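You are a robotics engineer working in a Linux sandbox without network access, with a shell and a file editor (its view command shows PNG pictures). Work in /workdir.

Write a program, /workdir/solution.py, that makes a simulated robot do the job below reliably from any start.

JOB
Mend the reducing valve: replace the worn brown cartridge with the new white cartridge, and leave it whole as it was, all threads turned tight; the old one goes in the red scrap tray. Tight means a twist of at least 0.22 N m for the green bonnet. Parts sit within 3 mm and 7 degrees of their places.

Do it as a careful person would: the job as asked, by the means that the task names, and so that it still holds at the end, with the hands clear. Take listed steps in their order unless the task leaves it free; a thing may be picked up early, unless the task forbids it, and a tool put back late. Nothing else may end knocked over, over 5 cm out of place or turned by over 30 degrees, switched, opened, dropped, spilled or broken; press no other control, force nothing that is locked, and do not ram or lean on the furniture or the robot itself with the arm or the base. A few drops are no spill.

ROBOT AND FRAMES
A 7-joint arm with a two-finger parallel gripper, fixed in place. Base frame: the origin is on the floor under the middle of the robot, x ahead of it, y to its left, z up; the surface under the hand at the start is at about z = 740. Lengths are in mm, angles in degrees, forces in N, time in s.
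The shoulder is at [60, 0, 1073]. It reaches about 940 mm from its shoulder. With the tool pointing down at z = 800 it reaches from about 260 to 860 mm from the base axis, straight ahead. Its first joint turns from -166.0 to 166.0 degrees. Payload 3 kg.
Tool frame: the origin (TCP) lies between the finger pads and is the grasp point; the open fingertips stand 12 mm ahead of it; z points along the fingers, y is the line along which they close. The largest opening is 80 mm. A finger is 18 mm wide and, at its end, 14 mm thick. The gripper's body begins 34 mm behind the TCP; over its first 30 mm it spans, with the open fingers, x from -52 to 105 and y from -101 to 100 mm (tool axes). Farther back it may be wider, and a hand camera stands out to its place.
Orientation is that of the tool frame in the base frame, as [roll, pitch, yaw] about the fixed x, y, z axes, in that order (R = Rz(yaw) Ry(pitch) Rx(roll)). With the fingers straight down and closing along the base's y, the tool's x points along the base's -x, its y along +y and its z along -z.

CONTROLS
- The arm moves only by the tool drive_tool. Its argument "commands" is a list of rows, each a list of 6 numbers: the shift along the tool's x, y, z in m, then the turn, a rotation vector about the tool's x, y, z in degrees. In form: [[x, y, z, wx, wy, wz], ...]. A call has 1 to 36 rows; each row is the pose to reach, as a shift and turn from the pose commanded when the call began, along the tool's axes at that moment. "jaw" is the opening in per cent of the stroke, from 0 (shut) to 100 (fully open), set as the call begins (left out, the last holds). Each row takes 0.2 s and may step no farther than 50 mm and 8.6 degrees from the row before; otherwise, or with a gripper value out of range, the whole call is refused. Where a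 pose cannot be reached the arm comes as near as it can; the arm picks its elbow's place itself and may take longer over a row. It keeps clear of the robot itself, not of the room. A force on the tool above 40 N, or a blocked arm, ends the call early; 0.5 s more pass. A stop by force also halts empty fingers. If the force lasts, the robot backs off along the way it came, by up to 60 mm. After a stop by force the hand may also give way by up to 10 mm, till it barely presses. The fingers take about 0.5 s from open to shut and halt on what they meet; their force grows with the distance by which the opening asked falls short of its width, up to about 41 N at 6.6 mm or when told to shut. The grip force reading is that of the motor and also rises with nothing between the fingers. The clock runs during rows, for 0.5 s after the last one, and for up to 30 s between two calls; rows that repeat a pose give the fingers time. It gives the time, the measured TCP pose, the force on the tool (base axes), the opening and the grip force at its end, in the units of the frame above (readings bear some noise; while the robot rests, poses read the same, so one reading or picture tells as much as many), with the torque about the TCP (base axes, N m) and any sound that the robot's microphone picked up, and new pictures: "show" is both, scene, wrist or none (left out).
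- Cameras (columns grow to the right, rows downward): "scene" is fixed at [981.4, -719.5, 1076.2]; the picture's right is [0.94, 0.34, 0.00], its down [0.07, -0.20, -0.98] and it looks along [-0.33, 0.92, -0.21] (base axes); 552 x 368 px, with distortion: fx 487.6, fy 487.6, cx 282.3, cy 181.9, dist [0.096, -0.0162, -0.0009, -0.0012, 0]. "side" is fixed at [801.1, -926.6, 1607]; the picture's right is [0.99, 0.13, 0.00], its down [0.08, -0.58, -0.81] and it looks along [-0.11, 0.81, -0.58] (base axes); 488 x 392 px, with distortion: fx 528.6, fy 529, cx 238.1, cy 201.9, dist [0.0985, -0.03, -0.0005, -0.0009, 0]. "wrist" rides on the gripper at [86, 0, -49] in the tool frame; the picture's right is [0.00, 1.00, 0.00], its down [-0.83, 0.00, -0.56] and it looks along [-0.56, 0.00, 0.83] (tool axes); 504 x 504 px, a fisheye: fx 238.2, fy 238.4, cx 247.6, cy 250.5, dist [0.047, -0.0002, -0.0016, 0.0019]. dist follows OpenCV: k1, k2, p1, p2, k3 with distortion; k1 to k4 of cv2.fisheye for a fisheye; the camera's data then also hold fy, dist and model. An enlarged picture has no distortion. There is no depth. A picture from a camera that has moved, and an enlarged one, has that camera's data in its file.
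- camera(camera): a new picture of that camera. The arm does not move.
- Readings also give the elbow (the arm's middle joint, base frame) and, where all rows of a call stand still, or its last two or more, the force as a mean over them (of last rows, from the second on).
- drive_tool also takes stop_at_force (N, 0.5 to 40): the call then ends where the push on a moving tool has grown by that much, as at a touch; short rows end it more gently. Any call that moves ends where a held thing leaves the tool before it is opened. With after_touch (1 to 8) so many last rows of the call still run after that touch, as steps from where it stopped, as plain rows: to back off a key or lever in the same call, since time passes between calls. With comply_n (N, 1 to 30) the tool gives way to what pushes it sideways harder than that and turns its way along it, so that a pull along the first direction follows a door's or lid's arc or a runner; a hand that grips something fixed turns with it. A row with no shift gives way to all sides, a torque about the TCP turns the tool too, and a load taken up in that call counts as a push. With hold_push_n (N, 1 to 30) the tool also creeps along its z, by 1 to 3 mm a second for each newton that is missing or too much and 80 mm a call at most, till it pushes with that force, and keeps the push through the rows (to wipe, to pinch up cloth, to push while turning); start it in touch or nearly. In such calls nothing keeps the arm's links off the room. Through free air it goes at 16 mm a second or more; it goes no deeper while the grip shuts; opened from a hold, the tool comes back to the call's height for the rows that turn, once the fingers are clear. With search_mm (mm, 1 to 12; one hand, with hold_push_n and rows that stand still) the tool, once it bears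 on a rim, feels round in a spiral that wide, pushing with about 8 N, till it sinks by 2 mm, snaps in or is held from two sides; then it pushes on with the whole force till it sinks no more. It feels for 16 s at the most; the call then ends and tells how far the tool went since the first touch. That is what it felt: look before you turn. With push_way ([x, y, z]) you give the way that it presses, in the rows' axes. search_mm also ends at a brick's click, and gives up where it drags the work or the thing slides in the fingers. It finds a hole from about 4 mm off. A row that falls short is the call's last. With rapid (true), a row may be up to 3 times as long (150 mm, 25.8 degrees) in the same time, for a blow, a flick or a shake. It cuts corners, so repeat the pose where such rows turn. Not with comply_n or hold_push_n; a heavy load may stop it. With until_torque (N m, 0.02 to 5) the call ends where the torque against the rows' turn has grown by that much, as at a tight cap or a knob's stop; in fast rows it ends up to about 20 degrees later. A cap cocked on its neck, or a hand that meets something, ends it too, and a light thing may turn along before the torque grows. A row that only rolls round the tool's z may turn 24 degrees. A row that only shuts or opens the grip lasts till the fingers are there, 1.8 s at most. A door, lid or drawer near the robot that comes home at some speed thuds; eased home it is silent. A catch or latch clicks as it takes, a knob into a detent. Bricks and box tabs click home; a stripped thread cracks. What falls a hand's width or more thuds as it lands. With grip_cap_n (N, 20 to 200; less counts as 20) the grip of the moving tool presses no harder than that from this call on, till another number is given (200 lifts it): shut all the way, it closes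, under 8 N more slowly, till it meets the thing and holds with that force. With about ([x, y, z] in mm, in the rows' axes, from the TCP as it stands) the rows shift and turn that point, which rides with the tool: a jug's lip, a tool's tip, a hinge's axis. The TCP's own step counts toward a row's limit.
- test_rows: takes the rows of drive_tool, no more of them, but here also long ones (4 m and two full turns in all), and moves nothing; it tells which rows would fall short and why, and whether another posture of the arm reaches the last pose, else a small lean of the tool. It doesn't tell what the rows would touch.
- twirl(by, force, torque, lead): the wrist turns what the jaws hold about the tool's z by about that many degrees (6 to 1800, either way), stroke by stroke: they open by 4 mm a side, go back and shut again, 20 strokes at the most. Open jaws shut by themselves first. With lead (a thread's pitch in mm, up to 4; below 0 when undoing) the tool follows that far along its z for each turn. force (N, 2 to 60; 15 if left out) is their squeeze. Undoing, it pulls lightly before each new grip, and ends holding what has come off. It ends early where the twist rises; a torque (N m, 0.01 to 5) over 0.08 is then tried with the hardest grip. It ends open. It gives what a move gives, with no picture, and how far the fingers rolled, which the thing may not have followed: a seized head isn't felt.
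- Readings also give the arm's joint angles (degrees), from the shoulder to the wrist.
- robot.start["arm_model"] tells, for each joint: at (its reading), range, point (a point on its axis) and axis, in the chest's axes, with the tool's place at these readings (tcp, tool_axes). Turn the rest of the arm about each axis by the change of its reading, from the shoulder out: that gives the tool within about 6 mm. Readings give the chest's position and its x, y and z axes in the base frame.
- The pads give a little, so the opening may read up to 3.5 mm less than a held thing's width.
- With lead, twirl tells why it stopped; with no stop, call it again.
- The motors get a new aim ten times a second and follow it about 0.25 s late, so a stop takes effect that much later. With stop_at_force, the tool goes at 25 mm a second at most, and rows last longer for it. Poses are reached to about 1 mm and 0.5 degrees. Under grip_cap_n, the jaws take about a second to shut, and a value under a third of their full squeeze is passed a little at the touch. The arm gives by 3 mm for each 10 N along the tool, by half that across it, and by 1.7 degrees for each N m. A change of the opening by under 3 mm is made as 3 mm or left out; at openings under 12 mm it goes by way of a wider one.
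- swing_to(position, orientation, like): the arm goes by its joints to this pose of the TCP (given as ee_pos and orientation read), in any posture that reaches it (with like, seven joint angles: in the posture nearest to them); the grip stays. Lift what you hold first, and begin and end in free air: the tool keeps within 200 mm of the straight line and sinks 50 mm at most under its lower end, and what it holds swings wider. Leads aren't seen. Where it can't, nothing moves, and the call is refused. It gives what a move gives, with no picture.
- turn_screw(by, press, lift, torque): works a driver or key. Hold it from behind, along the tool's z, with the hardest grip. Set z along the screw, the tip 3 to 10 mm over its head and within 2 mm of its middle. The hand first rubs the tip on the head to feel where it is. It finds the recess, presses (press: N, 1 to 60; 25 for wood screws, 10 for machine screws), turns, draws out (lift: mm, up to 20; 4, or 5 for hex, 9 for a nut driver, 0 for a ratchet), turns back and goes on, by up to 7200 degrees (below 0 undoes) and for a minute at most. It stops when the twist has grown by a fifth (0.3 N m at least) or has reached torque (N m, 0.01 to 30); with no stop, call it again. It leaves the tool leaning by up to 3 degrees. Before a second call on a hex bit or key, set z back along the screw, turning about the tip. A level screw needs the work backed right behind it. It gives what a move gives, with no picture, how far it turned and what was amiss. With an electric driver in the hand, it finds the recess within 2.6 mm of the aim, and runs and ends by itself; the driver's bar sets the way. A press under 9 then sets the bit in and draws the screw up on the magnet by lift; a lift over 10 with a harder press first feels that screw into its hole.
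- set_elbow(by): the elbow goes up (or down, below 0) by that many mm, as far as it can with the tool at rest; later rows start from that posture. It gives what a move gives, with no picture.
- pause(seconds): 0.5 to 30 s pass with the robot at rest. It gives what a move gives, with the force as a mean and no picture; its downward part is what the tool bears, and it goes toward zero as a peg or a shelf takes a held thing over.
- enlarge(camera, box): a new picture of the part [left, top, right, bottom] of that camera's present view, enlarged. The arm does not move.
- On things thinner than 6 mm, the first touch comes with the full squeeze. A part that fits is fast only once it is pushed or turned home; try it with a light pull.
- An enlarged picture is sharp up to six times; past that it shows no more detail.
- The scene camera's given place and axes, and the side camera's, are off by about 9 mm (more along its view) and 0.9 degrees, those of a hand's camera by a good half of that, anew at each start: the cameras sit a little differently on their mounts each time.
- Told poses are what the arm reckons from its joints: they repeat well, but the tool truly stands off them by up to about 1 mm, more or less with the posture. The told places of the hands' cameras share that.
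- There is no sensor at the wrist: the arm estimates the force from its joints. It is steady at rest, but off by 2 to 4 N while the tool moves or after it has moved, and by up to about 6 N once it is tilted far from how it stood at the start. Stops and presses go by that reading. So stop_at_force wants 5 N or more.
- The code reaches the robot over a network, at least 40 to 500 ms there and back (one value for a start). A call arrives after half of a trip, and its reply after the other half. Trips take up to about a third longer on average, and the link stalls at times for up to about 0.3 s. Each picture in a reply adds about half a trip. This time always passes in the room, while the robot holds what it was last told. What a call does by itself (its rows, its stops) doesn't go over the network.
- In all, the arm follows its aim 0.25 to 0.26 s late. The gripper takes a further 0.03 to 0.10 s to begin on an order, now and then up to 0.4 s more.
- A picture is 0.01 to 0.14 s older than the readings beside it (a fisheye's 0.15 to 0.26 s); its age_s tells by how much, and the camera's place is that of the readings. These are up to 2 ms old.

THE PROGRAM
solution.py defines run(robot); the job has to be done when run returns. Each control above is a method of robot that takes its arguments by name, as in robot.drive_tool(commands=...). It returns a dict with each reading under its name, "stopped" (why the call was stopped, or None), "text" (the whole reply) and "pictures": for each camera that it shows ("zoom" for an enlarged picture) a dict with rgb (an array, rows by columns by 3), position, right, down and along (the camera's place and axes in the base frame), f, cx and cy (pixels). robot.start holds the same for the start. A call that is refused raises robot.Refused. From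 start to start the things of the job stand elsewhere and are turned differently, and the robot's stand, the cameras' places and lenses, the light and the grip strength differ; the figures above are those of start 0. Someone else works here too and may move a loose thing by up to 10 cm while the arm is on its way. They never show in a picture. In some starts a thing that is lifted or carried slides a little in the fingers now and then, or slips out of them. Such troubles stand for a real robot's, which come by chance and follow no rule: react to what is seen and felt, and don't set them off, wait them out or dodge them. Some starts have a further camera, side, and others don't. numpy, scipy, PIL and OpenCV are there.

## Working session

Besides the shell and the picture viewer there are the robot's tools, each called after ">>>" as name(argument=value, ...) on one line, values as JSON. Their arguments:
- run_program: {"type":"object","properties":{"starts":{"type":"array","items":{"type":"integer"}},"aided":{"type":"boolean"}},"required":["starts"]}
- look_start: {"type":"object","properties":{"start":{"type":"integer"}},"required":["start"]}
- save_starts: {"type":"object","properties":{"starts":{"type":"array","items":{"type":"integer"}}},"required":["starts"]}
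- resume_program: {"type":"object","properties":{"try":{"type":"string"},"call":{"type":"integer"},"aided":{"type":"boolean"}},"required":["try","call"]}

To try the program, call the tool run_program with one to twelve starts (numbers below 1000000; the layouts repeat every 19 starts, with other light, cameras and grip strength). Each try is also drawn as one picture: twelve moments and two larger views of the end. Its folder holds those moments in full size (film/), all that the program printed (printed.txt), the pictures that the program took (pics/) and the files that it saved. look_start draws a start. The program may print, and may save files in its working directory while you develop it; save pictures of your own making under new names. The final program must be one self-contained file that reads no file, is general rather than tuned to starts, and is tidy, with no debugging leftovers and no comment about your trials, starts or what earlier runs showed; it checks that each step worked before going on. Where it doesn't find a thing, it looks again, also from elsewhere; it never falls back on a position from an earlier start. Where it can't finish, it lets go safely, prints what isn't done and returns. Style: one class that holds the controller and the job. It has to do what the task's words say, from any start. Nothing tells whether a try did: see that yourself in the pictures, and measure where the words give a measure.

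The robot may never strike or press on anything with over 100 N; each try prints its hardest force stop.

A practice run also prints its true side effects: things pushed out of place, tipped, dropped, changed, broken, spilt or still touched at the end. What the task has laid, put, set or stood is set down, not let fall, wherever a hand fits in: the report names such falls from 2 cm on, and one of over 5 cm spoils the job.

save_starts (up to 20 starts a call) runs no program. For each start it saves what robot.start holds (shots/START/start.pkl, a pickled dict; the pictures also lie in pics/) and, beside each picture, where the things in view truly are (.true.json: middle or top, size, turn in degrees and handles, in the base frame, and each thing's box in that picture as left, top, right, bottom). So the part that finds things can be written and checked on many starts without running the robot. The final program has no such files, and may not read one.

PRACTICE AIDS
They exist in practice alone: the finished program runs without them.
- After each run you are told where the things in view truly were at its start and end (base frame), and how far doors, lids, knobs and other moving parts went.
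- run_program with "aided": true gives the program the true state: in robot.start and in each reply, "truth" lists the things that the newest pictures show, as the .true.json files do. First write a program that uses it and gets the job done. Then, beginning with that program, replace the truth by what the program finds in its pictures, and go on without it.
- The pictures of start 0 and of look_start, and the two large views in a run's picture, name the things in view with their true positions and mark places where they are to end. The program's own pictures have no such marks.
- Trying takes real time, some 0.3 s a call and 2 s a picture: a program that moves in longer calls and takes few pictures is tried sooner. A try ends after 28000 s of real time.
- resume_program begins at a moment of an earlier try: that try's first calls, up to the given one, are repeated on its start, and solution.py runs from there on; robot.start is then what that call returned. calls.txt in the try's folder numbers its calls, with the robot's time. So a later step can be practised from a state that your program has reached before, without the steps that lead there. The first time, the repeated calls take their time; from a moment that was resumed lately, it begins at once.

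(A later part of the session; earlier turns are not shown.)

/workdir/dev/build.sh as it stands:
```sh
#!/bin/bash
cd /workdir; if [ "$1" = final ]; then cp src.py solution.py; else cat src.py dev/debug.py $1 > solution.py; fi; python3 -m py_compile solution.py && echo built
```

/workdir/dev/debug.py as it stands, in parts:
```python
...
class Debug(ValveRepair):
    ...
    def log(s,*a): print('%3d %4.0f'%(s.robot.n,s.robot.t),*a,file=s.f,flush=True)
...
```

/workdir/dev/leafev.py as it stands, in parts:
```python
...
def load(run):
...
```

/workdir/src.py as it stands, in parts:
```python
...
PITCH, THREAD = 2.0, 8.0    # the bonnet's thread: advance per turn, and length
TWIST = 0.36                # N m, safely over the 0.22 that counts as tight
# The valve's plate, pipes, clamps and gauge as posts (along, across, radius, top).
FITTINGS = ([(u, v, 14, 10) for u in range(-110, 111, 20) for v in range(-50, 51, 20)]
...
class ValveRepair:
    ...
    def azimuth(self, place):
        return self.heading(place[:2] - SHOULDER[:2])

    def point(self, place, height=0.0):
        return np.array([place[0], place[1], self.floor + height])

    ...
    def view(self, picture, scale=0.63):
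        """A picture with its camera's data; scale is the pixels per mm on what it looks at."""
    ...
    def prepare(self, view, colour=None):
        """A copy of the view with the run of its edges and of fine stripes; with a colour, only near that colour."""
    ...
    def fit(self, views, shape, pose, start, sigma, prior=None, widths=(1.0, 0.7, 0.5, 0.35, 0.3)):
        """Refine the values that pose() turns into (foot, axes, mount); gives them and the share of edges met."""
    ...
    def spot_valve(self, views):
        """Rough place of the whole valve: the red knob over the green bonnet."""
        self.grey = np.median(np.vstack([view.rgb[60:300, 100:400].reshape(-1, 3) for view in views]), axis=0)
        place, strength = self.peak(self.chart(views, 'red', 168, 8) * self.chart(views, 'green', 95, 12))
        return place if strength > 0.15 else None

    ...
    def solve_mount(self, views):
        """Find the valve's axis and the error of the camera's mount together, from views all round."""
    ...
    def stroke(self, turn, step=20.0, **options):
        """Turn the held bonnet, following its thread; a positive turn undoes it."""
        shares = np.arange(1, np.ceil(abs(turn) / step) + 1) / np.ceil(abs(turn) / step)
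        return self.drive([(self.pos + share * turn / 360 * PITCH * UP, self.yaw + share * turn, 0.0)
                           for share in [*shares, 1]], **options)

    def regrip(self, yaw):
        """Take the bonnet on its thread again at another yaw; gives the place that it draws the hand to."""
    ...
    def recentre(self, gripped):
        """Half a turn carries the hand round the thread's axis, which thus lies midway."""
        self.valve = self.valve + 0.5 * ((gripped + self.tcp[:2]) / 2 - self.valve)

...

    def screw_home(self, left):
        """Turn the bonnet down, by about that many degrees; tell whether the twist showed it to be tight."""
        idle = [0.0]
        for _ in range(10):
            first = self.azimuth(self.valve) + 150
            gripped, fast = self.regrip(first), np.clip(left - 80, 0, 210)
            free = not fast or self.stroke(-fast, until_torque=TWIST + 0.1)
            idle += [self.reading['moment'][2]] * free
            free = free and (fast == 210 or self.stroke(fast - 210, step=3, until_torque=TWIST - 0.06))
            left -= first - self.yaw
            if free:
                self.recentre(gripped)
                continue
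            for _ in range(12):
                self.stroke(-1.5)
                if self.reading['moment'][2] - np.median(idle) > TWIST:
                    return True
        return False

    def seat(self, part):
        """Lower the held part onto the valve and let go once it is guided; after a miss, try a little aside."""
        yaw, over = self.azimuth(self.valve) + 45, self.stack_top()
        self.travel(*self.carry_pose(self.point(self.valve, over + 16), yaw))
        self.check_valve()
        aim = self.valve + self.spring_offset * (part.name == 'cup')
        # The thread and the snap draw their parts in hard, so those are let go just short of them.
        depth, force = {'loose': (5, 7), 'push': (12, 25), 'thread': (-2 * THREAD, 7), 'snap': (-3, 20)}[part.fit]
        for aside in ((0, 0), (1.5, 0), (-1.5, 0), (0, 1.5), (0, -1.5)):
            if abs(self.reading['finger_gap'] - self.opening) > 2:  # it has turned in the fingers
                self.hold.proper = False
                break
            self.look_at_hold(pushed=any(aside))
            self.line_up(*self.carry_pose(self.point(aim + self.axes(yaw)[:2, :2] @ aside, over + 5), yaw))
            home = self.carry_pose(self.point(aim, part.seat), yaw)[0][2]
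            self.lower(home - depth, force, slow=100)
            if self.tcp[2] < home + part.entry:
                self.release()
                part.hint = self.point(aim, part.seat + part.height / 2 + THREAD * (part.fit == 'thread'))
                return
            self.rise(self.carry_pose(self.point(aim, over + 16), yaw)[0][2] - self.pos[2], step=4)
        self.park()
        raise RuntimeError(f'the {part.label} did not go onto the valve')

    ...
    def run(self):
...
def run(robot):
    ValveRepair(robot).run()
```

```bash
cd /workdir && cat > dev/calev.py <<'E'
import sys,time; sys.path.insert(0,'/workdir/dev')
from leafev import *
def rd(f):
    p=json.load(open(f)); p['rgb']=cv2.imread(f[:-4]+'png')[...,::-1]; return p
def one(run):
    j,views,D=load(run); j.mount=np.zeros(6); j.floor=749.; j.valve=j.spot_valve(views); t=np.array(D['T']['reducing valve body']['centre'][:2])
    rough=j.valve-t
    j.reading['finger_gap']=80; Z=[]
    for f in sorted(glob.glob(run+'/pics/*_zoom.json'))[:4]:
        p=rd(f); Z.append(j.prepare(j.view(p,p['f']/np.linalg.norm(j.point(j.valve,138)-p['position']))))
    sc=[]; fit=j.fit
    def f2(*a,**k):
        r=fit(*a,**k); sc.append(r[1]); return r
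    j.fit=f2; t0=time.time(); ok=j.solve_mount(Z)
    return '%s rough %s ok %s score %.2f err %s mount %s (run %s) %.1fs'%(run[5:],rough,ok,sc[-1],j.valve-t,j.mount,D['mount'],time.time()-t0)
runs=[r for p in sys.argv[1:] for r in sorted(glob.glob('runs/'+p+'*'))]
for l in Pool(2).map(one,runs): print(l)
E
python3 dev/calev.py 040_ 039_ 038_ 036_ | cut -c1-170
```

```text
040_start107 rough [-4.5 -1.5] ok True score 0.63 err [-0.3  0.2] mount [  0.9   0.1 -10.3  -0.   -0.    0.2] (run [  0.9  -0.  -10.2  -0.   -0.    0.2]) 2.6s
040_start108 rough [-4.  -7.5] ok True score 0.63 err [ 0.5 -0.4] mount [-1.8  1.4 -9.8  0.1  0.6  0.4] (run [-1.8  1.6 -9.9  0.1  0.6  0.4]) 2.5s
040_start109 rough [-14.   -9.5] ok True score 0.63 err [-1.4  1.1] mount [2.8 6.4 8.3 0.1 0.6 0. ] (run [2.8 6.8 7.8 0.1 0.6 0. ]) 3.0s
040_start110 rough [-8.  -6.5] ok True score 0.64 err [ 0.2 -1.7] mount [-1.   2.1 -1.4 -0.  -0.3 -0.2] (run [-1.   2.  -1.3 -0.  -0.3 -0.2]) 2.2s
040_start111 rough [-4.5 -5. ] ok True score 0.69 err [0.3 0.6] mount [ 4.7  2.  -7.2  0.2  0.1 -0.7] (run [ 4.7  1.9 -7.1  0.2  0.1 -0.7]) 2.5s
040_start112 rough [-4.5  6. ] ok True score 0.57 err [-0.4  1.1] mount [-5.  -4.1 -4.1 -0.3 -0.2  0.6] (run [-5.  -3.8 -4.5 -0.3 -0.2  0.6]) 2.6s
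040_start113 rough [-5.5 -3.5] ok True score 0.64 err [-1.3  0. ] mount [0.4 1.5 4.6 0.8 0.  0.1] (run [ 0.4  1.3  4.6  0.7 -0.   0. ]) 3.0s
040_start114 rough [-7.   6.5] ok True score 0.60 err [-0.8 -1. ] mount [-4.7 -0.6  3.   0.2 -0.8  0.4] (run [-4.7 -0.6  3.   0.2 -0.8  0.4]) 2.4s
040_start115 rough [-7.5 -0.5] ok True score 0.68 err [-0.6 -0.1] mount [-0.9  1.  -8.   0.  -0.1 -0.2] (run [-0.9  1.1 -8.1  0.  -0.1 -0.2]) 2.5s
040_start116 rough [-7.  -3.5] ok True score 0.67 err [ 0.6 -0.7] mount [-0.8  1.8 -0.6  0.2  0.1  0. ] (run [-0.8  2.  -0.9  0.2  0.1  0. ]) 2.3s
040_start117 rough [-7.5 -2. ] ok True score 0.68 err [-0.6  0.2] mount [-1.  -0.1 -1.3  0.1  0.1  0.2] (run [-1.   0.1 -1.5  0.1  0.1  0.2]) 2.7s
040_start118 rough [-16. -12.] ok True score 0.62 err [-0.4  0.6] mount [ 1.9  6.4 11.1 -0.9  0.6 -0.1] (run [ 1.8  6.6 11.  -0.9  0.5  0.1]) 2.3s
039_start100 rough [-11.5   5.5] ok True score 0.59 err [-0.7 -1.2] mount [-2.2  1.8 -2.2  0.2 -0.4 -0.2] (run [-2.2  1.8 -2.2  0.2 -0.4 -0.2]) 2.7s
039_start101 rough [-6.5  4. ] ok True score 0.64 err [0.  0.3] mount [-4.2 -2.3 -1.9  0.1 -0.3  0.4] (run [-4.2 -1.4 -3.2  0.1 -0.3  0.4]) 2.7s
039_start102 rough [-4.5  0.5] ok True score 0.67 err [0.7 0.5] mount [-3.8  2.   2.8  0.4  0.3  0.4] (run [-3.8  2.1  2.7  0.4  0.3  0.4]) 2.6s
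039_start103 rough [-4.  3.] ok True score 0.71 err [-1.  -0.1] mount [-2.5  0.8 -5.4  0.7 -0.1  0.1] (run [-2.5  0.4 -4.8  0.7 -0.1  0.1]) 2.4s
039_start104 rough [-10.    0.5] ok True score 0.61 err [-0.5 -0.1] mount [-3.   2.1 11.3  0.4 -0.1  0.2] (run [-3.   2.1 11.3  0.4 -0.1  0.2]) 2.7s
039_start105 rough [ -6.5 -14. ] ok True score 0.60 err [0.9 0.2] mount [ 3.3  3.   2.5 -0.1  0.5 -0.3] (run [ 3.4  3.   2.5 -0.1  0.5 -0.3]) 2.9s
039_start106 rough [-12.  -7.] ok True score 0.65 err [-0.9 -0.2] mount [ 3.7  5.1  4.8  0.2  0.3 -0. ] (run [ 3.6  5.3  4.6  0.2  0.3 -0. ]) 3.2s
039_start95 rough [-12.    0.5] ok True score 0.62 err [0.4 1.3] mount [-1.2  1.2  3.  -0.5 -0.4 -0.1] (run [-1.2  1.5  2.6 -0.5 -0.4 -0.1]) 2.5s
039_start96 rough [-10.  -8.] ok True score 0.67 err [-0.8  0.1] mount [ 4.   5.3  6.   0.3  0.1 -1. ] (run [ 4.   5.4  5.8  0.3  0.1 -1. ]) 2.4s
039_start97 rough [-9.5 -6. ] ok True score 0.61 err [ 1.  -0.4] mount [ 2.2  3.9  3.9 -0.   0.2 -0.1] (run [ 2.2  4.   3.7 -0.   0.2 -0.1]) 2.3s
039_start98 rough [-12.5  -2. ] ok True score 0.64 err [-0.3 -0.3] mount [-3.1  3.  -6.5 -0.8 -0.   0.2] (run [-3.1  2.8 -6.3 -0.8 -0.1  0.2]) 2.6s
039_start99 rough [-8.5 -9.5] ok True score 0.65 err [-0.2 -1. ] mount [-1.3  9.  -4.2  0.6  0.2  0.3] (run [-1.3  9.  -4.2  0.6  0.2  0.3]) 2.6s
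038_start74 rough [-4.5 -1.5] ok True score 0.67 err [-1.   0.1] mount [ 1.3 -0.1 -6.3  0.3 -0.1  0.1] (run [ 1.3  0.  -6.5  0.3 -0.1  0.1]) 2.5s
038_start82 rough [ -6.5 -18.5] ok True score 0.66 err [-0.1 -0.2] mount [ 3.1  6.7 -7.6  0.1  0.6  0. ] (run [ 3.1  6.9 -8.   0.1  0.6  0. ]) 2.6s
038_start84 rough [-9. -7.] ok True score 0.63 err [-0.5 -0.7] mount [0.2 3.  2.4 0.4 0.3 0.1] (run [0.2 3.1 2.2 0.4 0.3 0.1]) 2.8s
038_start86 rough [-4.  1.] ok True score 0.65 err [-1.   0.2] mount [-5.8 -2.4 -7.9 -0.  -0.1  0.7] (run [-5.8 -2.5 -7.8 -0.  -0.1  0.8]) 2.8s
038_start87 rough [0.5 0.5] ok True score 0.67 err [0.3 0. ] mount [ 1.2 -4.1 -0.8  0.1 -0.1 -0.1] (run [ 1.2 -3.9 -1.1  0.1 -0.1 -0.1]) 2.9s
038_start88 rough [-4.5  1. ] ok True score 0.65 err [0.8 0.2] mount [-2.6 -0.3 -3.2  0.1 -0.7  0. ] (run [-2.6 -0.2 -3.4  0.1 -0.7  0. ]) 2.5s
038_start89 rough [-9.   2.5] ok True score 0.69 err [-0.2  0.8] mount [-3.1 -0.3 -4.9 -0.2 -0.6  0. ] (run [-3.2 -0.3 -4.9 -0.2 -0.6  0. ]) 2.6s
038_start90 rough [-9.  3.] ok True score 0.70 err [-0.7 -0.4] mount [ -1.3   3.1 -16.8  -0.1  -0.1   0.1] (run [ -1.3   3.2 -16.9  -0.1  -0.2   0.1]) 2.8s
038_start91 rough [-8. -4.] ok True score 0.67 err [-0.4 -0.3] mount [ 0.9  3.2 -0.4  0.2  0.1 -0.2] (run [ 0.9  3.  -0.1  0.2  0.1 -0.2]) 2.5s
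038_start92 rough [-4.5 -2.5] ok True score 0.64 err [-1.3  0.5] mount [ 4.1 -2.7 -3.2 -0.1  0.  -0.4] (run [ 4.1 -2.9 -2.9 -0.1  0.  -0.4]) 3.3s
038_start93 rough [-4.5 -1.5] ok True score 0.67 err [-0.4 -0.8] mount [ 0.9  0.5  6.1  0.5 -0.   0.1] (run [ 0.9  0.6  6.   0.5 -0.   0.1]) 3.0s
038_start94 rough [-8.  -3.5] ok True score 0.64 err [-0.6  0.4] mount [  1.2   0.2 -11.2  -0.   -0.1  -0.1] (run [  1.2   0.1 -10.9  -0.   -0.1  -0.1]) 3.1s
036_start74 rough [-4.5 -1.5] ok True score 0.65 err [-0.9  0.1] mount [ 0.4 -0.2 -6.4  0.3  0.2 -0.4] (run [ 0.4 -0.1 -6.5  0.3  0.2 -0.4]) 2.3s
036_start75 rough [-5.5  1.5] ok True score 0.63 err [-0.9  0.9] mount [-1.1 -1.5  1.9 -0.2 -0.4 -0.3] (run [-1.1 -1.5  1.9 -0.2 -0.4 -0.3]) 2.7s
036_start76 rough [ 0.5 -1. ] ok True score 0.56 err [ 0.4 -0.2] mount [-0.5 -1.2 -4.9  0.4  0.6 -0.3] (run [-0.5 -0.8 -5.4  0.4  0.6 -0.3]) 3.1s
036_start77 rough [-7.5 -8. ] ok True score 0.68 err [-0.9  0.7] mount [ 4.9  1.7 -3.  -0.1  0.6 -0.6] (run [ 4.9  1.9 -3.2 -0.1  0.6 -0.6]) 3.0s
036_start78 rough [-2.  -8.5] ok True score 0.68 err [ 0.7 -0.9] mount [ 5.6  0.4 -0.9  0.3  0.8 -0.6] (run [ 5.6  0.5 -1.1  0.3  0.8 -0.6]) 2.4s
036_start79 rough [-7.5 -7. ] ok True score 0.60 err [-0.9 -0. ] mount [ 2.6  3.  -1.1  0.5  0.1 -0. ] (run [ 2.6  3.1 -1.3  0.5  0.1 -0. ]) 2.7s
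036_start80 rough [-6.  -9.5] ok True score 0.67 err [-0.1  0.9] mount [1.7 3.7 3.  0.3 0.6 0.1] (run [1.7 3.8 2.8 0.3 0.5 0.1]) 2.6s
036_start81 rough [-11.5  -2. ] ok True score 0.60 err [-1.3  0.7] mount [ 1.8  4.8 -4.8  0.4 -0.6 -0.5] (run [ 1.8  4.4 -4.3  0.4 -0.6 -0.5]) 3.1s
036_start82 rough [ -6.5 -16. ] ok True score 0.60 err [-0.3 -0.3] mount [ 2.9  6.8 -7.5  0.2  0.7  0.2] (run [ 2.9  7.  -7.9  0.2  0.7  0.2]) 2.7s
036_start83 rough [-12.   -4.5] ok True score 0.64 err [-1.3  1.5] mount [ 6.2  6.2 -2.8  0.1  0.  -0.9] (run [ 6.2  6.5 -3.3  0.1  0.  -0.9]) 2.5s
036_start84 rough [-9. -7.] ok True score 0.64 err [-0.5 -0.6] mount [0.  3.  2.4 0.3 0.4 0.1] (run [0.  3.1 2.2 0.3 0.4 0.1]) 2.6s
036_start85 rough [-2.5 -7. ] ok True score 0.62 err [1.  0.2] mount [ 1.1  1.5 -7.2  0.3  0.5  0.3] (run [ 1.1  1.7 -7.4  0.3  0.5  0.3]) 2.4s
```

```bash
cd /workdir; grep -n "bonnet\|stroke" runs/040_start112/log.txt | sed -n '/SEAT bonnet/,$p' | cut -c1-210 | grep -v "^.*drive" | tail -48
```

```text
216:336  712 SEAT bonnet
218:339  716  hold bonnet [-0.5  0.  73.7] -> [-0.5  0.  73.7] score 0.30 gap 43.4 true [682. 154. 901.] tilt 0 ERR [1.5 1.5 0.6]
219:344  730 FIND bonnet
220:344  730 EXAMINE bonnet [681.8 155.1 872.5]
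221:350  740  pose bonnet at [681.8 155.1 872.5] -> [681.9 155.4 823.9] slope 0 head -121 score 0.55 true [682. 154. 823.] tilt 0 ERR [-0.2  1.3  0.8] cpu 10.6
222:350  740 SECURE bonnet
223:350  740  take bonnet [681.8 155.1 900.9] rating 11.0 room 12.0 yaw 59 lean 0 w 43.0 open 63 sq 1 pr 1
224:355  760  grip bonnet True 43.4 24.0 F [0.9, 0.2, 0.1] off [ 0.  -0.2 -0.4] q [44.7, 32.6, -33.9, 105.5, 23.3, 49.0, -59.4]
226:358  765  grip bonnet True 43.4 24.0 F [1.7, -2.6, -0.8] off [-0.4 -0.6 -0.3] q [27.9, 28.4, -15.1, 106.4, 9.6, 46.4, -156.0]
228:359  768   stroke -210 True F [1.9, -3.7, -1.1] M [0.17, 0.09, -0.09] off [-0.2 -0.5 -0.6]
229:362  774  grip bonnet True 43.4 24.1 F [-0.1, -0.2, -0.4] off [-0.  -0.3 -0. ] q [28.5, 28.5, -15.8, 106.5, 10.5, 46.3, -156.6]
231:363  778   stroke -210 True F [1.1, 0.3, 0.0] M [-0.08, 0.1, -0.01] off [ 0.1 -0.4 -0.3]
232:366  784  grip bonnet True 43.2 23.7 F [0.5, 1.7, -0.4] off [ 0.1 -0.  -0.7] q [28.0, 28.7, -15.2, 106.5, 10.0, 46.1, -156.5]
234:367  788   stroke -210 True F [2.1, 0.6, -1.7] M [0.18, 0.42, 0.0] off [-0.1  0.1 -0.7]
235:370  794  grip bonnet True 43.4 24.5 F [-0.5, -0.7, -1.3] off [-0.1 -0.  -0.2] q [27.9, 28.7, -15.1, 106.5, 9.9, 46.0, -156.3]
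237:371  797   stroke -210 True F [1.1, 0.3, -0.7] M [0.01, 0.12, -0.17] off [-0.  -0.2 -0.3]
238:374  803  grip bonnet True 43.4 23.4 F [-0.7, 0.8, 0.9] off [-0.4  0.  -0.5] q [27.5, 28.7, -14.6, 106.6, 9.6, 45.7, -156.1]
240:375  806   stroke -210 True F [2.0, -0.6, -0.5] M [0.03, 0.2, -0.04] off [ 0.3 -0.4 -0.8]
241:378  812  grip bonnet True 43.2 23.9 F [-0.1, -0.9, -1.2] off [ 0.1 -0.1 -0.5] q [28.2, 29.0, -15.5, 106.4, 10.5, 45.9, -156.7]
243:379  816   stroke -210 True F [0.8, 0.7, 0.2] M [-0.05, 0.2, -0.05] off [-0.1  0.  -0.5]
244:382  822  grip bonnet True 43.4 23.5 F [1.2, 0.3, -1.1] off [ 0.3 -0.1 -0.4] q [27.8, 29.1, -15.0, 106.4, 9.9, 45.7, -156.0]
246:383  824   stroke -100 True F [-0.7, 0.8, -0.5] M [0.02, 0.0, -0.06] off [-0.2 -0.3 -0.4]
248:384  829   stroke -110 False F [0.3, 0.2, 0.6] M [-0.18, 0.07, -0.15] off [0. 0. 0.]
249:385  830   stroke -2 True F [0.9, 0.7, 0.1] M [-0.23, 0.07, 0.27] off [-0.1  0.   0. ]
250:386  831   stroke -2 True F [0.3, 2.3, -0.7] M [-0.38, 0.04, 0.24] off [-0.1  0.   0. ]
251:387  832   stroke -2 True F [-0.1, 2.1, -0.7] M [-0.32, 0.0, 0.25] off [-0.1  0.   0. ]
252:388  833   stroke -2 True F [-0.7, 1.6, 0.0] M [-0.31, -0.01, 0.23] off [-0.1  0.   0. ]
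253:389  834   stroke -2 True F [0.3, 0.2, -0.2] M [-0.16, 0.14, 0.26] off [-0.1  0.1  0. ]
254:390  835   stroke -2 True F [0.1, 0.5, -1.1] M [-0.24, 0.1, 0.3] off [0.  0.1 0. ]
255:391  836   stroke -2 True F [2.2, 0.2, 0.5] M [-0.17, 0.12, 0.19] off [0.3 0.  0.1]
256:392  837   stroke -2 True F [0.1, -0.3, 0.2] M [-0.08, 0.04, 0.3] off [0.3 0.  0.1]
257:393  838   stroke -2 True F [-0.3, -0.8, 0.1] M [-0.02, -0.02, 0.33] off [ 0.3  0.  -0. ]
258:394  839 EXAMINE bonnet [681.8 155.1 864.5]
259:400  848  pose bonnet at [681.8 155.1 864.5] -> [681.8 155.4 816. ] slope 0 head -172 score 0.63 true [682. 154. 815.] tilt 0 ERR [-0.2  1.4  1. ] cpu 0.6
```

```bash
cd /workdir && python3 - <<'E'
import re,glob,numpy as np,collections
R=collections.defaultdict(list)
for f in sorted(glob.glob('runs/040_*/log.txt')+glob.glob('runs/039_*/log.txt')):
    for l in open(f):
        m=re.search(r' hold (\w+) \[(.*?)\] -> \[(.*?)\] score (\S+) .*ERR \[(.*?)\]',l)
        if m and '(old)' not in l:
            e=np.array(m[5].split(),float); R[m[1]].append(e[2])
            if abs(e[2])>1.6: print(f[5:17],l.strip()[:200])
for k,v in R.items(): print(k,len(v),np.round(np.percentile(v,[0,10,50,90,100]),1))
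E
for d in runs/040_start1*; do grep " stroke -2 \| stroke -1 " $d/log.txt | tail -1 | cut -c1-140; done
```

```text
039_start101 174  378  hold new [-0.2  0.  48.4] -> [-0.2  0.  48.4] score 0.36 gap 12.9 true [643. 432. 842.] tilt 1 ERR [-1.  -0.3  1.8]
039_start101 204  448  hold slip [ 0.5  0.  14. ] -> [ 0.5  0.  14. ] score 0.31 gap 43.5 true [645. 432. 870.] tilt 0 ERR [-1.3  0.2  1.8]
039_start101 243  527  hold cup [ 0.3  0.  13.5] -> [ 0.3  0.  13.5] score 0.30 gap 31.9 true [645. 432. 885.] tilt 0 ERR [-2.1 -0.1  1.8]
039_start101 262  563  hold bonnet [-0.3  0.  74.1] -> [-0.3  0.  74.1] score 0.24 gap 42.8 true [645. 433. 900.] tilt 0 ERR [-1.3 -0.5  2.2]
039_start103 354  818  hold knob [ 0.7  0.  12.7] -> [ 0.7  0.  11.4] score 0.48 gap 33.3 true [645. 224. 926.] tilt 5 ERR [-1.7 -0.4  3.4]
040_start114 186  402  hold new [ 0.3 -0.  48.3] -> [ 0.3  0.  45. ] score 0.57 gap 13.0 true [762. 156. 844.] tilt 0 ERR [-1.3 -1.5  1.9]
040_start116 375  756  hold knob [-0.1  0.  12.6] -> [-0.1  0.  12.5] score 0.42 gap 33.0 true [658. 166. 928.] tilt 1 ERR [-0.5 -0.1  1.8]
new 34 [-1.  -0.2  0.5  1.3  1.9]
slip 24 [-1.  -0.6  0.   1.   1.8]
spring 24 [-1.  -0.7 -0.   0.8  1.4]
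cup 25 [-0.9 -0.6  0.   0.6  1.8]
bonnet 24 [-0.6 -0.5  0.2  0.8  2.2]
scale 24 [-0.8 -0.5  0.   0.7  1.3]
knob 36 [-0.8 -0.5  0.1  1.5  3.4]
309  668   stroke -2 True F [-1.1, -0.4, 3.2] M [-0.13, -0.15, 0.44] off [0. 0. 0.]
325  678   stroke -2 True F [-0.9, -0.1, -1.7] M [-0.07, -0.12, 0.57] off [-0.1  0.   0. ]
367  866   stroke -2 True F [0.8, 0.7, 3.2] M [-0.05, 0.05, 0.55] off [-0.1  0.   0. ]
336  717   stroke -2 True F [2.0, -0.4, -0.6] M [-0.07, 0.18, 0.67] off [0. 0. 0.]
320  673   stroke -2 True F [1.0, -2.0, 1.1] M [0.13, 0.14, 0.26] off [0. 0. 0.]
393  838   stroke -2 True F [-0.3, -0.8, 0.1] M [-0.02, -0.02, 0.33] off [ 0.3  0.  -0. ]
345  761   stroke -2 True F [-0.6, 1.0, 1.8] M [-0.14, 0.01, 0.42] off [-0.1  0.1 -0. ]
334  724   stroke -2 True F [2.6, -1.2, -0.4] M [0.09, 0.21, 0.4] off [0.  0.2 0.1]
327  657   stroke -2 True F [0.6, 0.3, -2.9] M [-0.04, 0.12, 0.49] off [0. 0. 0.]
328  674   stroke -2 True F [0.8, -0.4, 0.7] M [-0.31, 0.16, 0.49] off [0. 0. 0.]
379  840   stroke -2 True F [-1.5, 1.9, 1.3] M [-0.17, -0.27, 0.32] off [0. 0. 0.]
349  693   stroke -2 True F [2.1, 0.0, 1.4] M [0.15, 0.2, 0.41] off [-0.3  0.6  0.2]
```

```bash
cd /workdir && python3 - <<'E'
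import re,glob,numpy as np
rows=[]
for f in sorted(glob.glob('runs/0[234]*_start*/log.txt')):
    if f[5:8]<'028': continue
    t=open(f).read()
    if 'SECURE bonnet' not in t: continue
    t=t[t.index('SECURE bonnet'):]
    g=[float(x) for x in re.findall(r'grip bonnet True \S+ (\S+)',t)]
    idle=[float(x) for x in re.findall(r'stroke -(?:210|\d\d+) True .*?M \[\S+ \S+ (\S+)\]',t)]
    m=[float(x) for x in re.findall(r'stroke -2 \w+ .*?M \[\S+ \S+ (\S+)\]',t)]
    if m: rows.append((np.median(g),f[5:-8],np.median(idle),m))
for r in sorted(rows)[:32]: print('%.0f %s idle %.2f'%r[:3],r[3])
print(len(rows), [round(r[0]) for r in sorted(rows)])
E
```

```text
23 039_start102 idle 0.09 [0.42, 0.44]
23 039_start96 idle -0.07 [0.04, -0.05, -0.1, -0.07, -0.06, -0.11, -0.06, -0.09, -0.05, 0.11, -0.01, -0.03, 0.29, 0.32]
24 036_start82 idle 0.00 [0.39]
24 038_start82 idle 0.06 [0.25, 0.37, 0.42, 0.44]
24 040_start112 idle -0.05 [0.27, 0.24, 0.25, 0.23, 0.26, 0.3, 0.19, 0.3, 0.33]
24 030_start55 idle -0.05 [0.24, 0.19, -0.02, -0.02, 0.15, 0.18, 0.29, 0.33]
26 029_start43 idle 0.09 [0.42, 0.34, 0.3, 0.4, 0.35, 0.45]
26 039_start104 idle 0.16 [0.18, 0.22, 0.24, 0.19, 0.07, 0.09, 0.11, 0.19, 0.14, 0.12, 0.1, 0.05, 0.33, 0.34, 0.4, 0.23, 0.3, 0.43, 0.44, 0.33, 0.43, 0.59]
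26 036_start81 idle 0.00 [0.16, 0.27, 0.23, 0.29, 0.21, 0.32, 0.34, 0.26, 0.34, 0.36, 0.48]
26 038_start90 idle -0.01 [0.3, 0.27, 0.29, 0.35, 0.34, 0.3, 0.27, 0.29, 0.33, 0.61]
26 040_start115 idle 0.06 [0.17, 0.13, 0.19, 0.24, 0.19, 0.1, 0.25, 0.28, 0.31, 0.24, 0.34, 0.4, 0.29, 0.39, 0.49]
26 036_start79 idle 0.15 [0.41, 0.47, 0.5]
27 029_start38 idle -0.14 [0.13, 0.04, 0.08, 0.11, 0.09, 0.16, 0.15, 0.13, 0.27]
27 029_start42 idle 0.10 [0.34, 0.41, 0.39, 0.38, 0.44]
27 030_start56 idle 0.07 [0.35, 0.33, 0.39, 0.4, 0.46]
27 031_start59 idle 0.09 [0.5]
27 040_start118 idle -0.06 [0.05, 0.14, 0.14, 0.15, 0.08, 0.1, 0.03, -0.02, -0.08, -0.09, -0.16, -0.11, 0.09, 0.2, 0.27, 0.2, 0.19, 0.06, 0.13, 0.11, 0.1, 0.28, 0.41]
28 029_start46 idle 0.07 [0.27, 0.32, 0.41, 0.47]
28 038_start94 idle 0.20 [0.53, 0.52, 0.57]
28 036_start80 idle 0.04 [0.45]
28 039_start103 idle 0.16 [0.55]
28 028_start35 idle 0.00 [0.27, 0.32, 0.29, 0.26, 0.27, 0.28, 0.28, 0.33, 0.4]
29 040_start117 idle -0.10 [0.32]
29 029_start48 idle 0.04 [0.39, 0.34, 0.22, 0.4]
29 032_start68 idle -0.10 [0.18, 0.16, 0.23, 0.28]
29 033_start63 idle -0.09 [0.18, 0.07, 0.24, 0.25, 0.23, 0.25, 0.28, 0.28, 0.22, 0.34]
29 029_start44 idle -0.09 [0.24, 0.17, 0.07, 0.28, 0.28, 0.25, 0.22, 0.28, 0.44]
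29 038_start92 idle 0.04 [0.57]
29 033_start68 idle -0.18 [0.16, 0.11, 0.07, 0.01, 0.05, 0.1, 0.18, 0.26]
29 032_start62 idle 0.03 [0.45]
29 039_start99 idle 0.07 [0.44]
29 040_start114 idle 0.00 [0.12, 0.18, 0.22, 0.22, 0.34, 0.24, 0.35, 0.27, 0.27, 0.4]
89 [23, 23, 24, 24, 24, 24, 26, 26, 26, 26, 26, 26, 27, 27, 27, 27, 27, 28, 28, 28, 28, 28, 29, 29, 29, 29, 29, 29, 29, 29, 29, 29, 29, 30, 30, 30, 30, 30, 30, 30, 30, 31, 31, 31, 31, 31, 31, 31, 32, 32, 32, 32, 33, 33, 33, 33, 33, 34, 34, 34, 35, 35, 35, 35, 35, 36, 36, 37, 37, 37, 39, 40, 40, 40, 40, 40, 41, 42, 42, 42, 43, 43, 43, 45, 45, 45, 45, 45, 45]
```

```bash
cd /workdir && cat > dev/tight.py <<'E'
import re,glob,pickle,sys,numpy as np
rows=[]
for d in [r for p in sys.argv[1:] for r in sorted(glob.glob('runs/'+p+'*'))]:
    t=open(d+'/log.txt').read()
    if 'SECURE bonnet' not in t: continue
    n=int(re.findall(r'\n *(\d+) +\d+ SECURE bonnet',t)[0])
    F=sorted(glob.glob(d+'/e*_bonnet.pkl')); ids=[int(f.split('/')[-1][1:4]) for f in F]
    b=[f for f,i in zip(F,ids) if i<=n]; a=[f for f,i in zip(F,ids) if i>n]
    if not a or not b: continue
    B,A=pickle.load(open(b[-1],'rb'))['T'],pickle.load(open(a[-1],'rb'))['T']
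    t=t[t.index('SECURE bonnet'):]
    g=[float(x) for x in re.findall(r'grip bonnet True \S+ (\S+)',t)]
    idle=[float(x) for x in re.findall(r'stroke -(?:210|\d\d+) True .*?M \[\S+ \S+ (\S+)\]',t)]
    m=[float(x) for x in re.findall(r'stroke -2 \w+ .*?M \[\S+ \S+ (\S+)\]',t)]
    y=lambda T,k:T[k]['yaw']
    dv=y(A,'reducing valve body')-y(B,'reducing valve body'); db=y(A,'green bonnet')-y(B,'green bonnet')
    rows.append((((db-dv)+90)%180-90,d[5:],y(B,'green bonnet'),y(A,'green bonnet'),dv,np.median(g),len(m),np.round(np.array(m[-3:])-np.median(idle),2)))
for r in sorted(rows,key=lambda r:r[0]): print('%4.0f %-13s %5.0f %5.0f valve %3.0f grip %.0f n %d'%r[:7],r[7])
E
python3 dev/tight.py 040_ 039_ 038_ 036_
```

```text
  -2 040_start118   -131  -133 valve   0 grip 27 n 23 [0.16 0.34 0.47]
  -1 040_start110   -152  -153 valve   0 grip 45 n 5 [0.34 0.31 0.62]
  -1 039_start102   -117  -118 valve   0 grip 23 n 2 [0.33 0.35]
  -1 039_start99    -129  -130 valve   0 grip 29 n 1 [0.37]
  -1 038_start89    -128  -129 valve   0 grip 32 n 2 [0.2 0.7]
  -1 038_start90    -113  -114 valve   0 grip 26 n 10 [0.3  0.34 0.62]
  -1 038_start91    -150  -151 valve   0 grip 45 n 19 [0.19 0.24 0.38]
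  -1 038_start92    -151  -152 valve   0 grip 29 n 1 [0.53]
  -1 036_start84    -126  -127 valve   0 grip 30 n 15 [0.28 0.27 0.38]
   1 040_start113   -122  -121 valve   0 grip 41 n 9 [0.1  0.26 0.43]
   1 040_start114   -112  -111 valve   0 grip 29 n 10 [0.27 0.27 0.4 ]
   1 038_start94    -123  -122 valve   0 grip 28 n 3 [0.33 0.32 0.37]
   2 038_start86    -120  -118 valve   0 grip 31 n 9 [0.31 0.31 0.4 ]
   3 036_start79    -106  -103 valve   0 grip 26 n 3 [0.26 0.32 0.35]
   3 036_start81    -126  -123 valve   0 grip 26 n 11 [0.34 0.36 0.48]
   4 036_start78    -137  -133 valve   0 grip 40 n 6 [0.31 0.3  0.38]
   4 036_start83    -118  -114 valve   0 grip 31 n 7 [0.35 0.37 0.41]
   5 040_start109   -114  -109 valve   0 grip 30 n 3 [0.34 0.32 0.36]
   5 040_start115   -156  -151 valve   0 grip 26 n 15 [0.23 0.33 0.43]
   5 039_start104   -119  -114 valve   0 grip 26 n 22 [0.17 0.27 0.43]
   5 038_start82    -110  -105 valve   0 grip 24 n 4 [0.31 0.36 0.38]
   5 036_start75    -121  -116 valve   0 grip 29 n 1 [0.38]
   6 039_start100   -126  -120 valve   0 grip 30 n 6 [0.21 0.29 0.37]
   6 036_start76    -108  -102 valve   0 grip 45 n 5 [0.28 0.33 0.41]
   7 040_start111   -152  -145 valve   0 grip 33 n 1 [0.38]
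   7 040_start112     -9    -2 valve   0 grip 24 n 9 [0.24 0.35 0.38]
   7 040_start117   -105   -98 valve   0 grip 29 n 1 [0.42]
   7 039_start101   -110  -103 valve   0 grip 31 n 1 [0.41]
   7 039_start95    -110  -103 valve   0 grip 35 n 1 [0.41]
   7 038_start88    -154  -147 valve   0 grip 30 n 3 [0.23 0.3  0.36]
   7 036_start80    -130  -123 valve   0 grip 28 n 1 [0.41]
   8 040_start116   -137  -129 valve   0 grip 42 n 1 [0.4]
   8 039_start106   -129  -121 valve   0 grip 34 n 3 [0.24 0.33 0.41]
   8 039_start96    -155  -147 valve   0 grip 23 n 14 [0.04 0.36 0.39]
   8 038_start74    -109  -101 valve   0 grip 32 n 3 [0.27 0.31 0.36]
   9 039_start98    -107   -98 valve   0 grip 30 n 1 [0.38]
   9 038_start84    -127  -118 valve   0 grip 30 n 8 [0.32 0.36 0.41]
   9 036_start85    -116  -107 valve   0 grip 34 n 4 [0.3  0.33 0.38]
  10 040_start107   -150  -140 valve   0 grip 35 n 1 [0.44]
  10 040_start108   -128  -118 valve   0 grip 33 n 1 [0.42]
  10 038_start93    -109   -99 valve   0 grip 31 n 1 [0.48]
  11 039_start97    -132  -121 valve   0 grip 39 n 5 [0.3  0.22 0.38]
  12 039_start105   -111   -99 valve   0 grip 43 n 5 [0.32 0.34 0.41]
  13 039_start103   -127  -114 valve   0 grip 28 n 1 [0.39]
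  15 036_start82    -110   -95 valve   0 grip 24 n 1 [0.39]
  16 038_start87    -129  -113 valve   0 grip 32 n 3 [0.39 0.4  0.44]
  17 036_start77    -153  -136 valve   0 grip 36 n 1 [0.41]
```

```bash
cd /workdir && python3 - <<'E'
s=open('src.py').read()
s=s.replace("""TWIST = 0.36                # N m, safely over the 0.22 that counts as tight
""","""TWIST, FIRM = 0.3, 0.5      # N m: the mean of several readings, or a single one, that is safely over 0.22
""")
old=s[s.index("    def screw_home(self, left):"):s.index("    def seat(self, part):")]
new='''    def screw_home(self, left):
        """Turn the bonnet down, by about that many degrees; tell whether the twist showed it to be tight."""
        idle = [0.0]
        for _ in range(12):
            first = self.azimuth(self.valve) + 150
            gripped, fast = self.regrip(first), np.clip(left - 80, 0, 210)
            free = not fast or self.stroke(-fast, until_torque=FIRM)
            idle += [self.reading['moment'][2]] * free
            free = free and (fast == 210 or self.stroke(fast - 210, step=3, until_torque=TWIST))
            left -= first - self.yaw
            if free:
                self.recentre(gripped)
                continue
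            twists = [0.0]
            while len(twists) <= 12 and twists[-1] < FIRM:
                self.stroke(-1.5)
                twists.append(self.reading['moment'][2] - np.median(idle))
            if twists[-1] >= FIRM or np.mean(twists[-6:]) > TWIST:
                return True
        return False

'''
s=s.replace(old,new)
open('src.py','w').write(s)
E
awk 'length>120' src.py; dev/build.sh
```

```text
built
```

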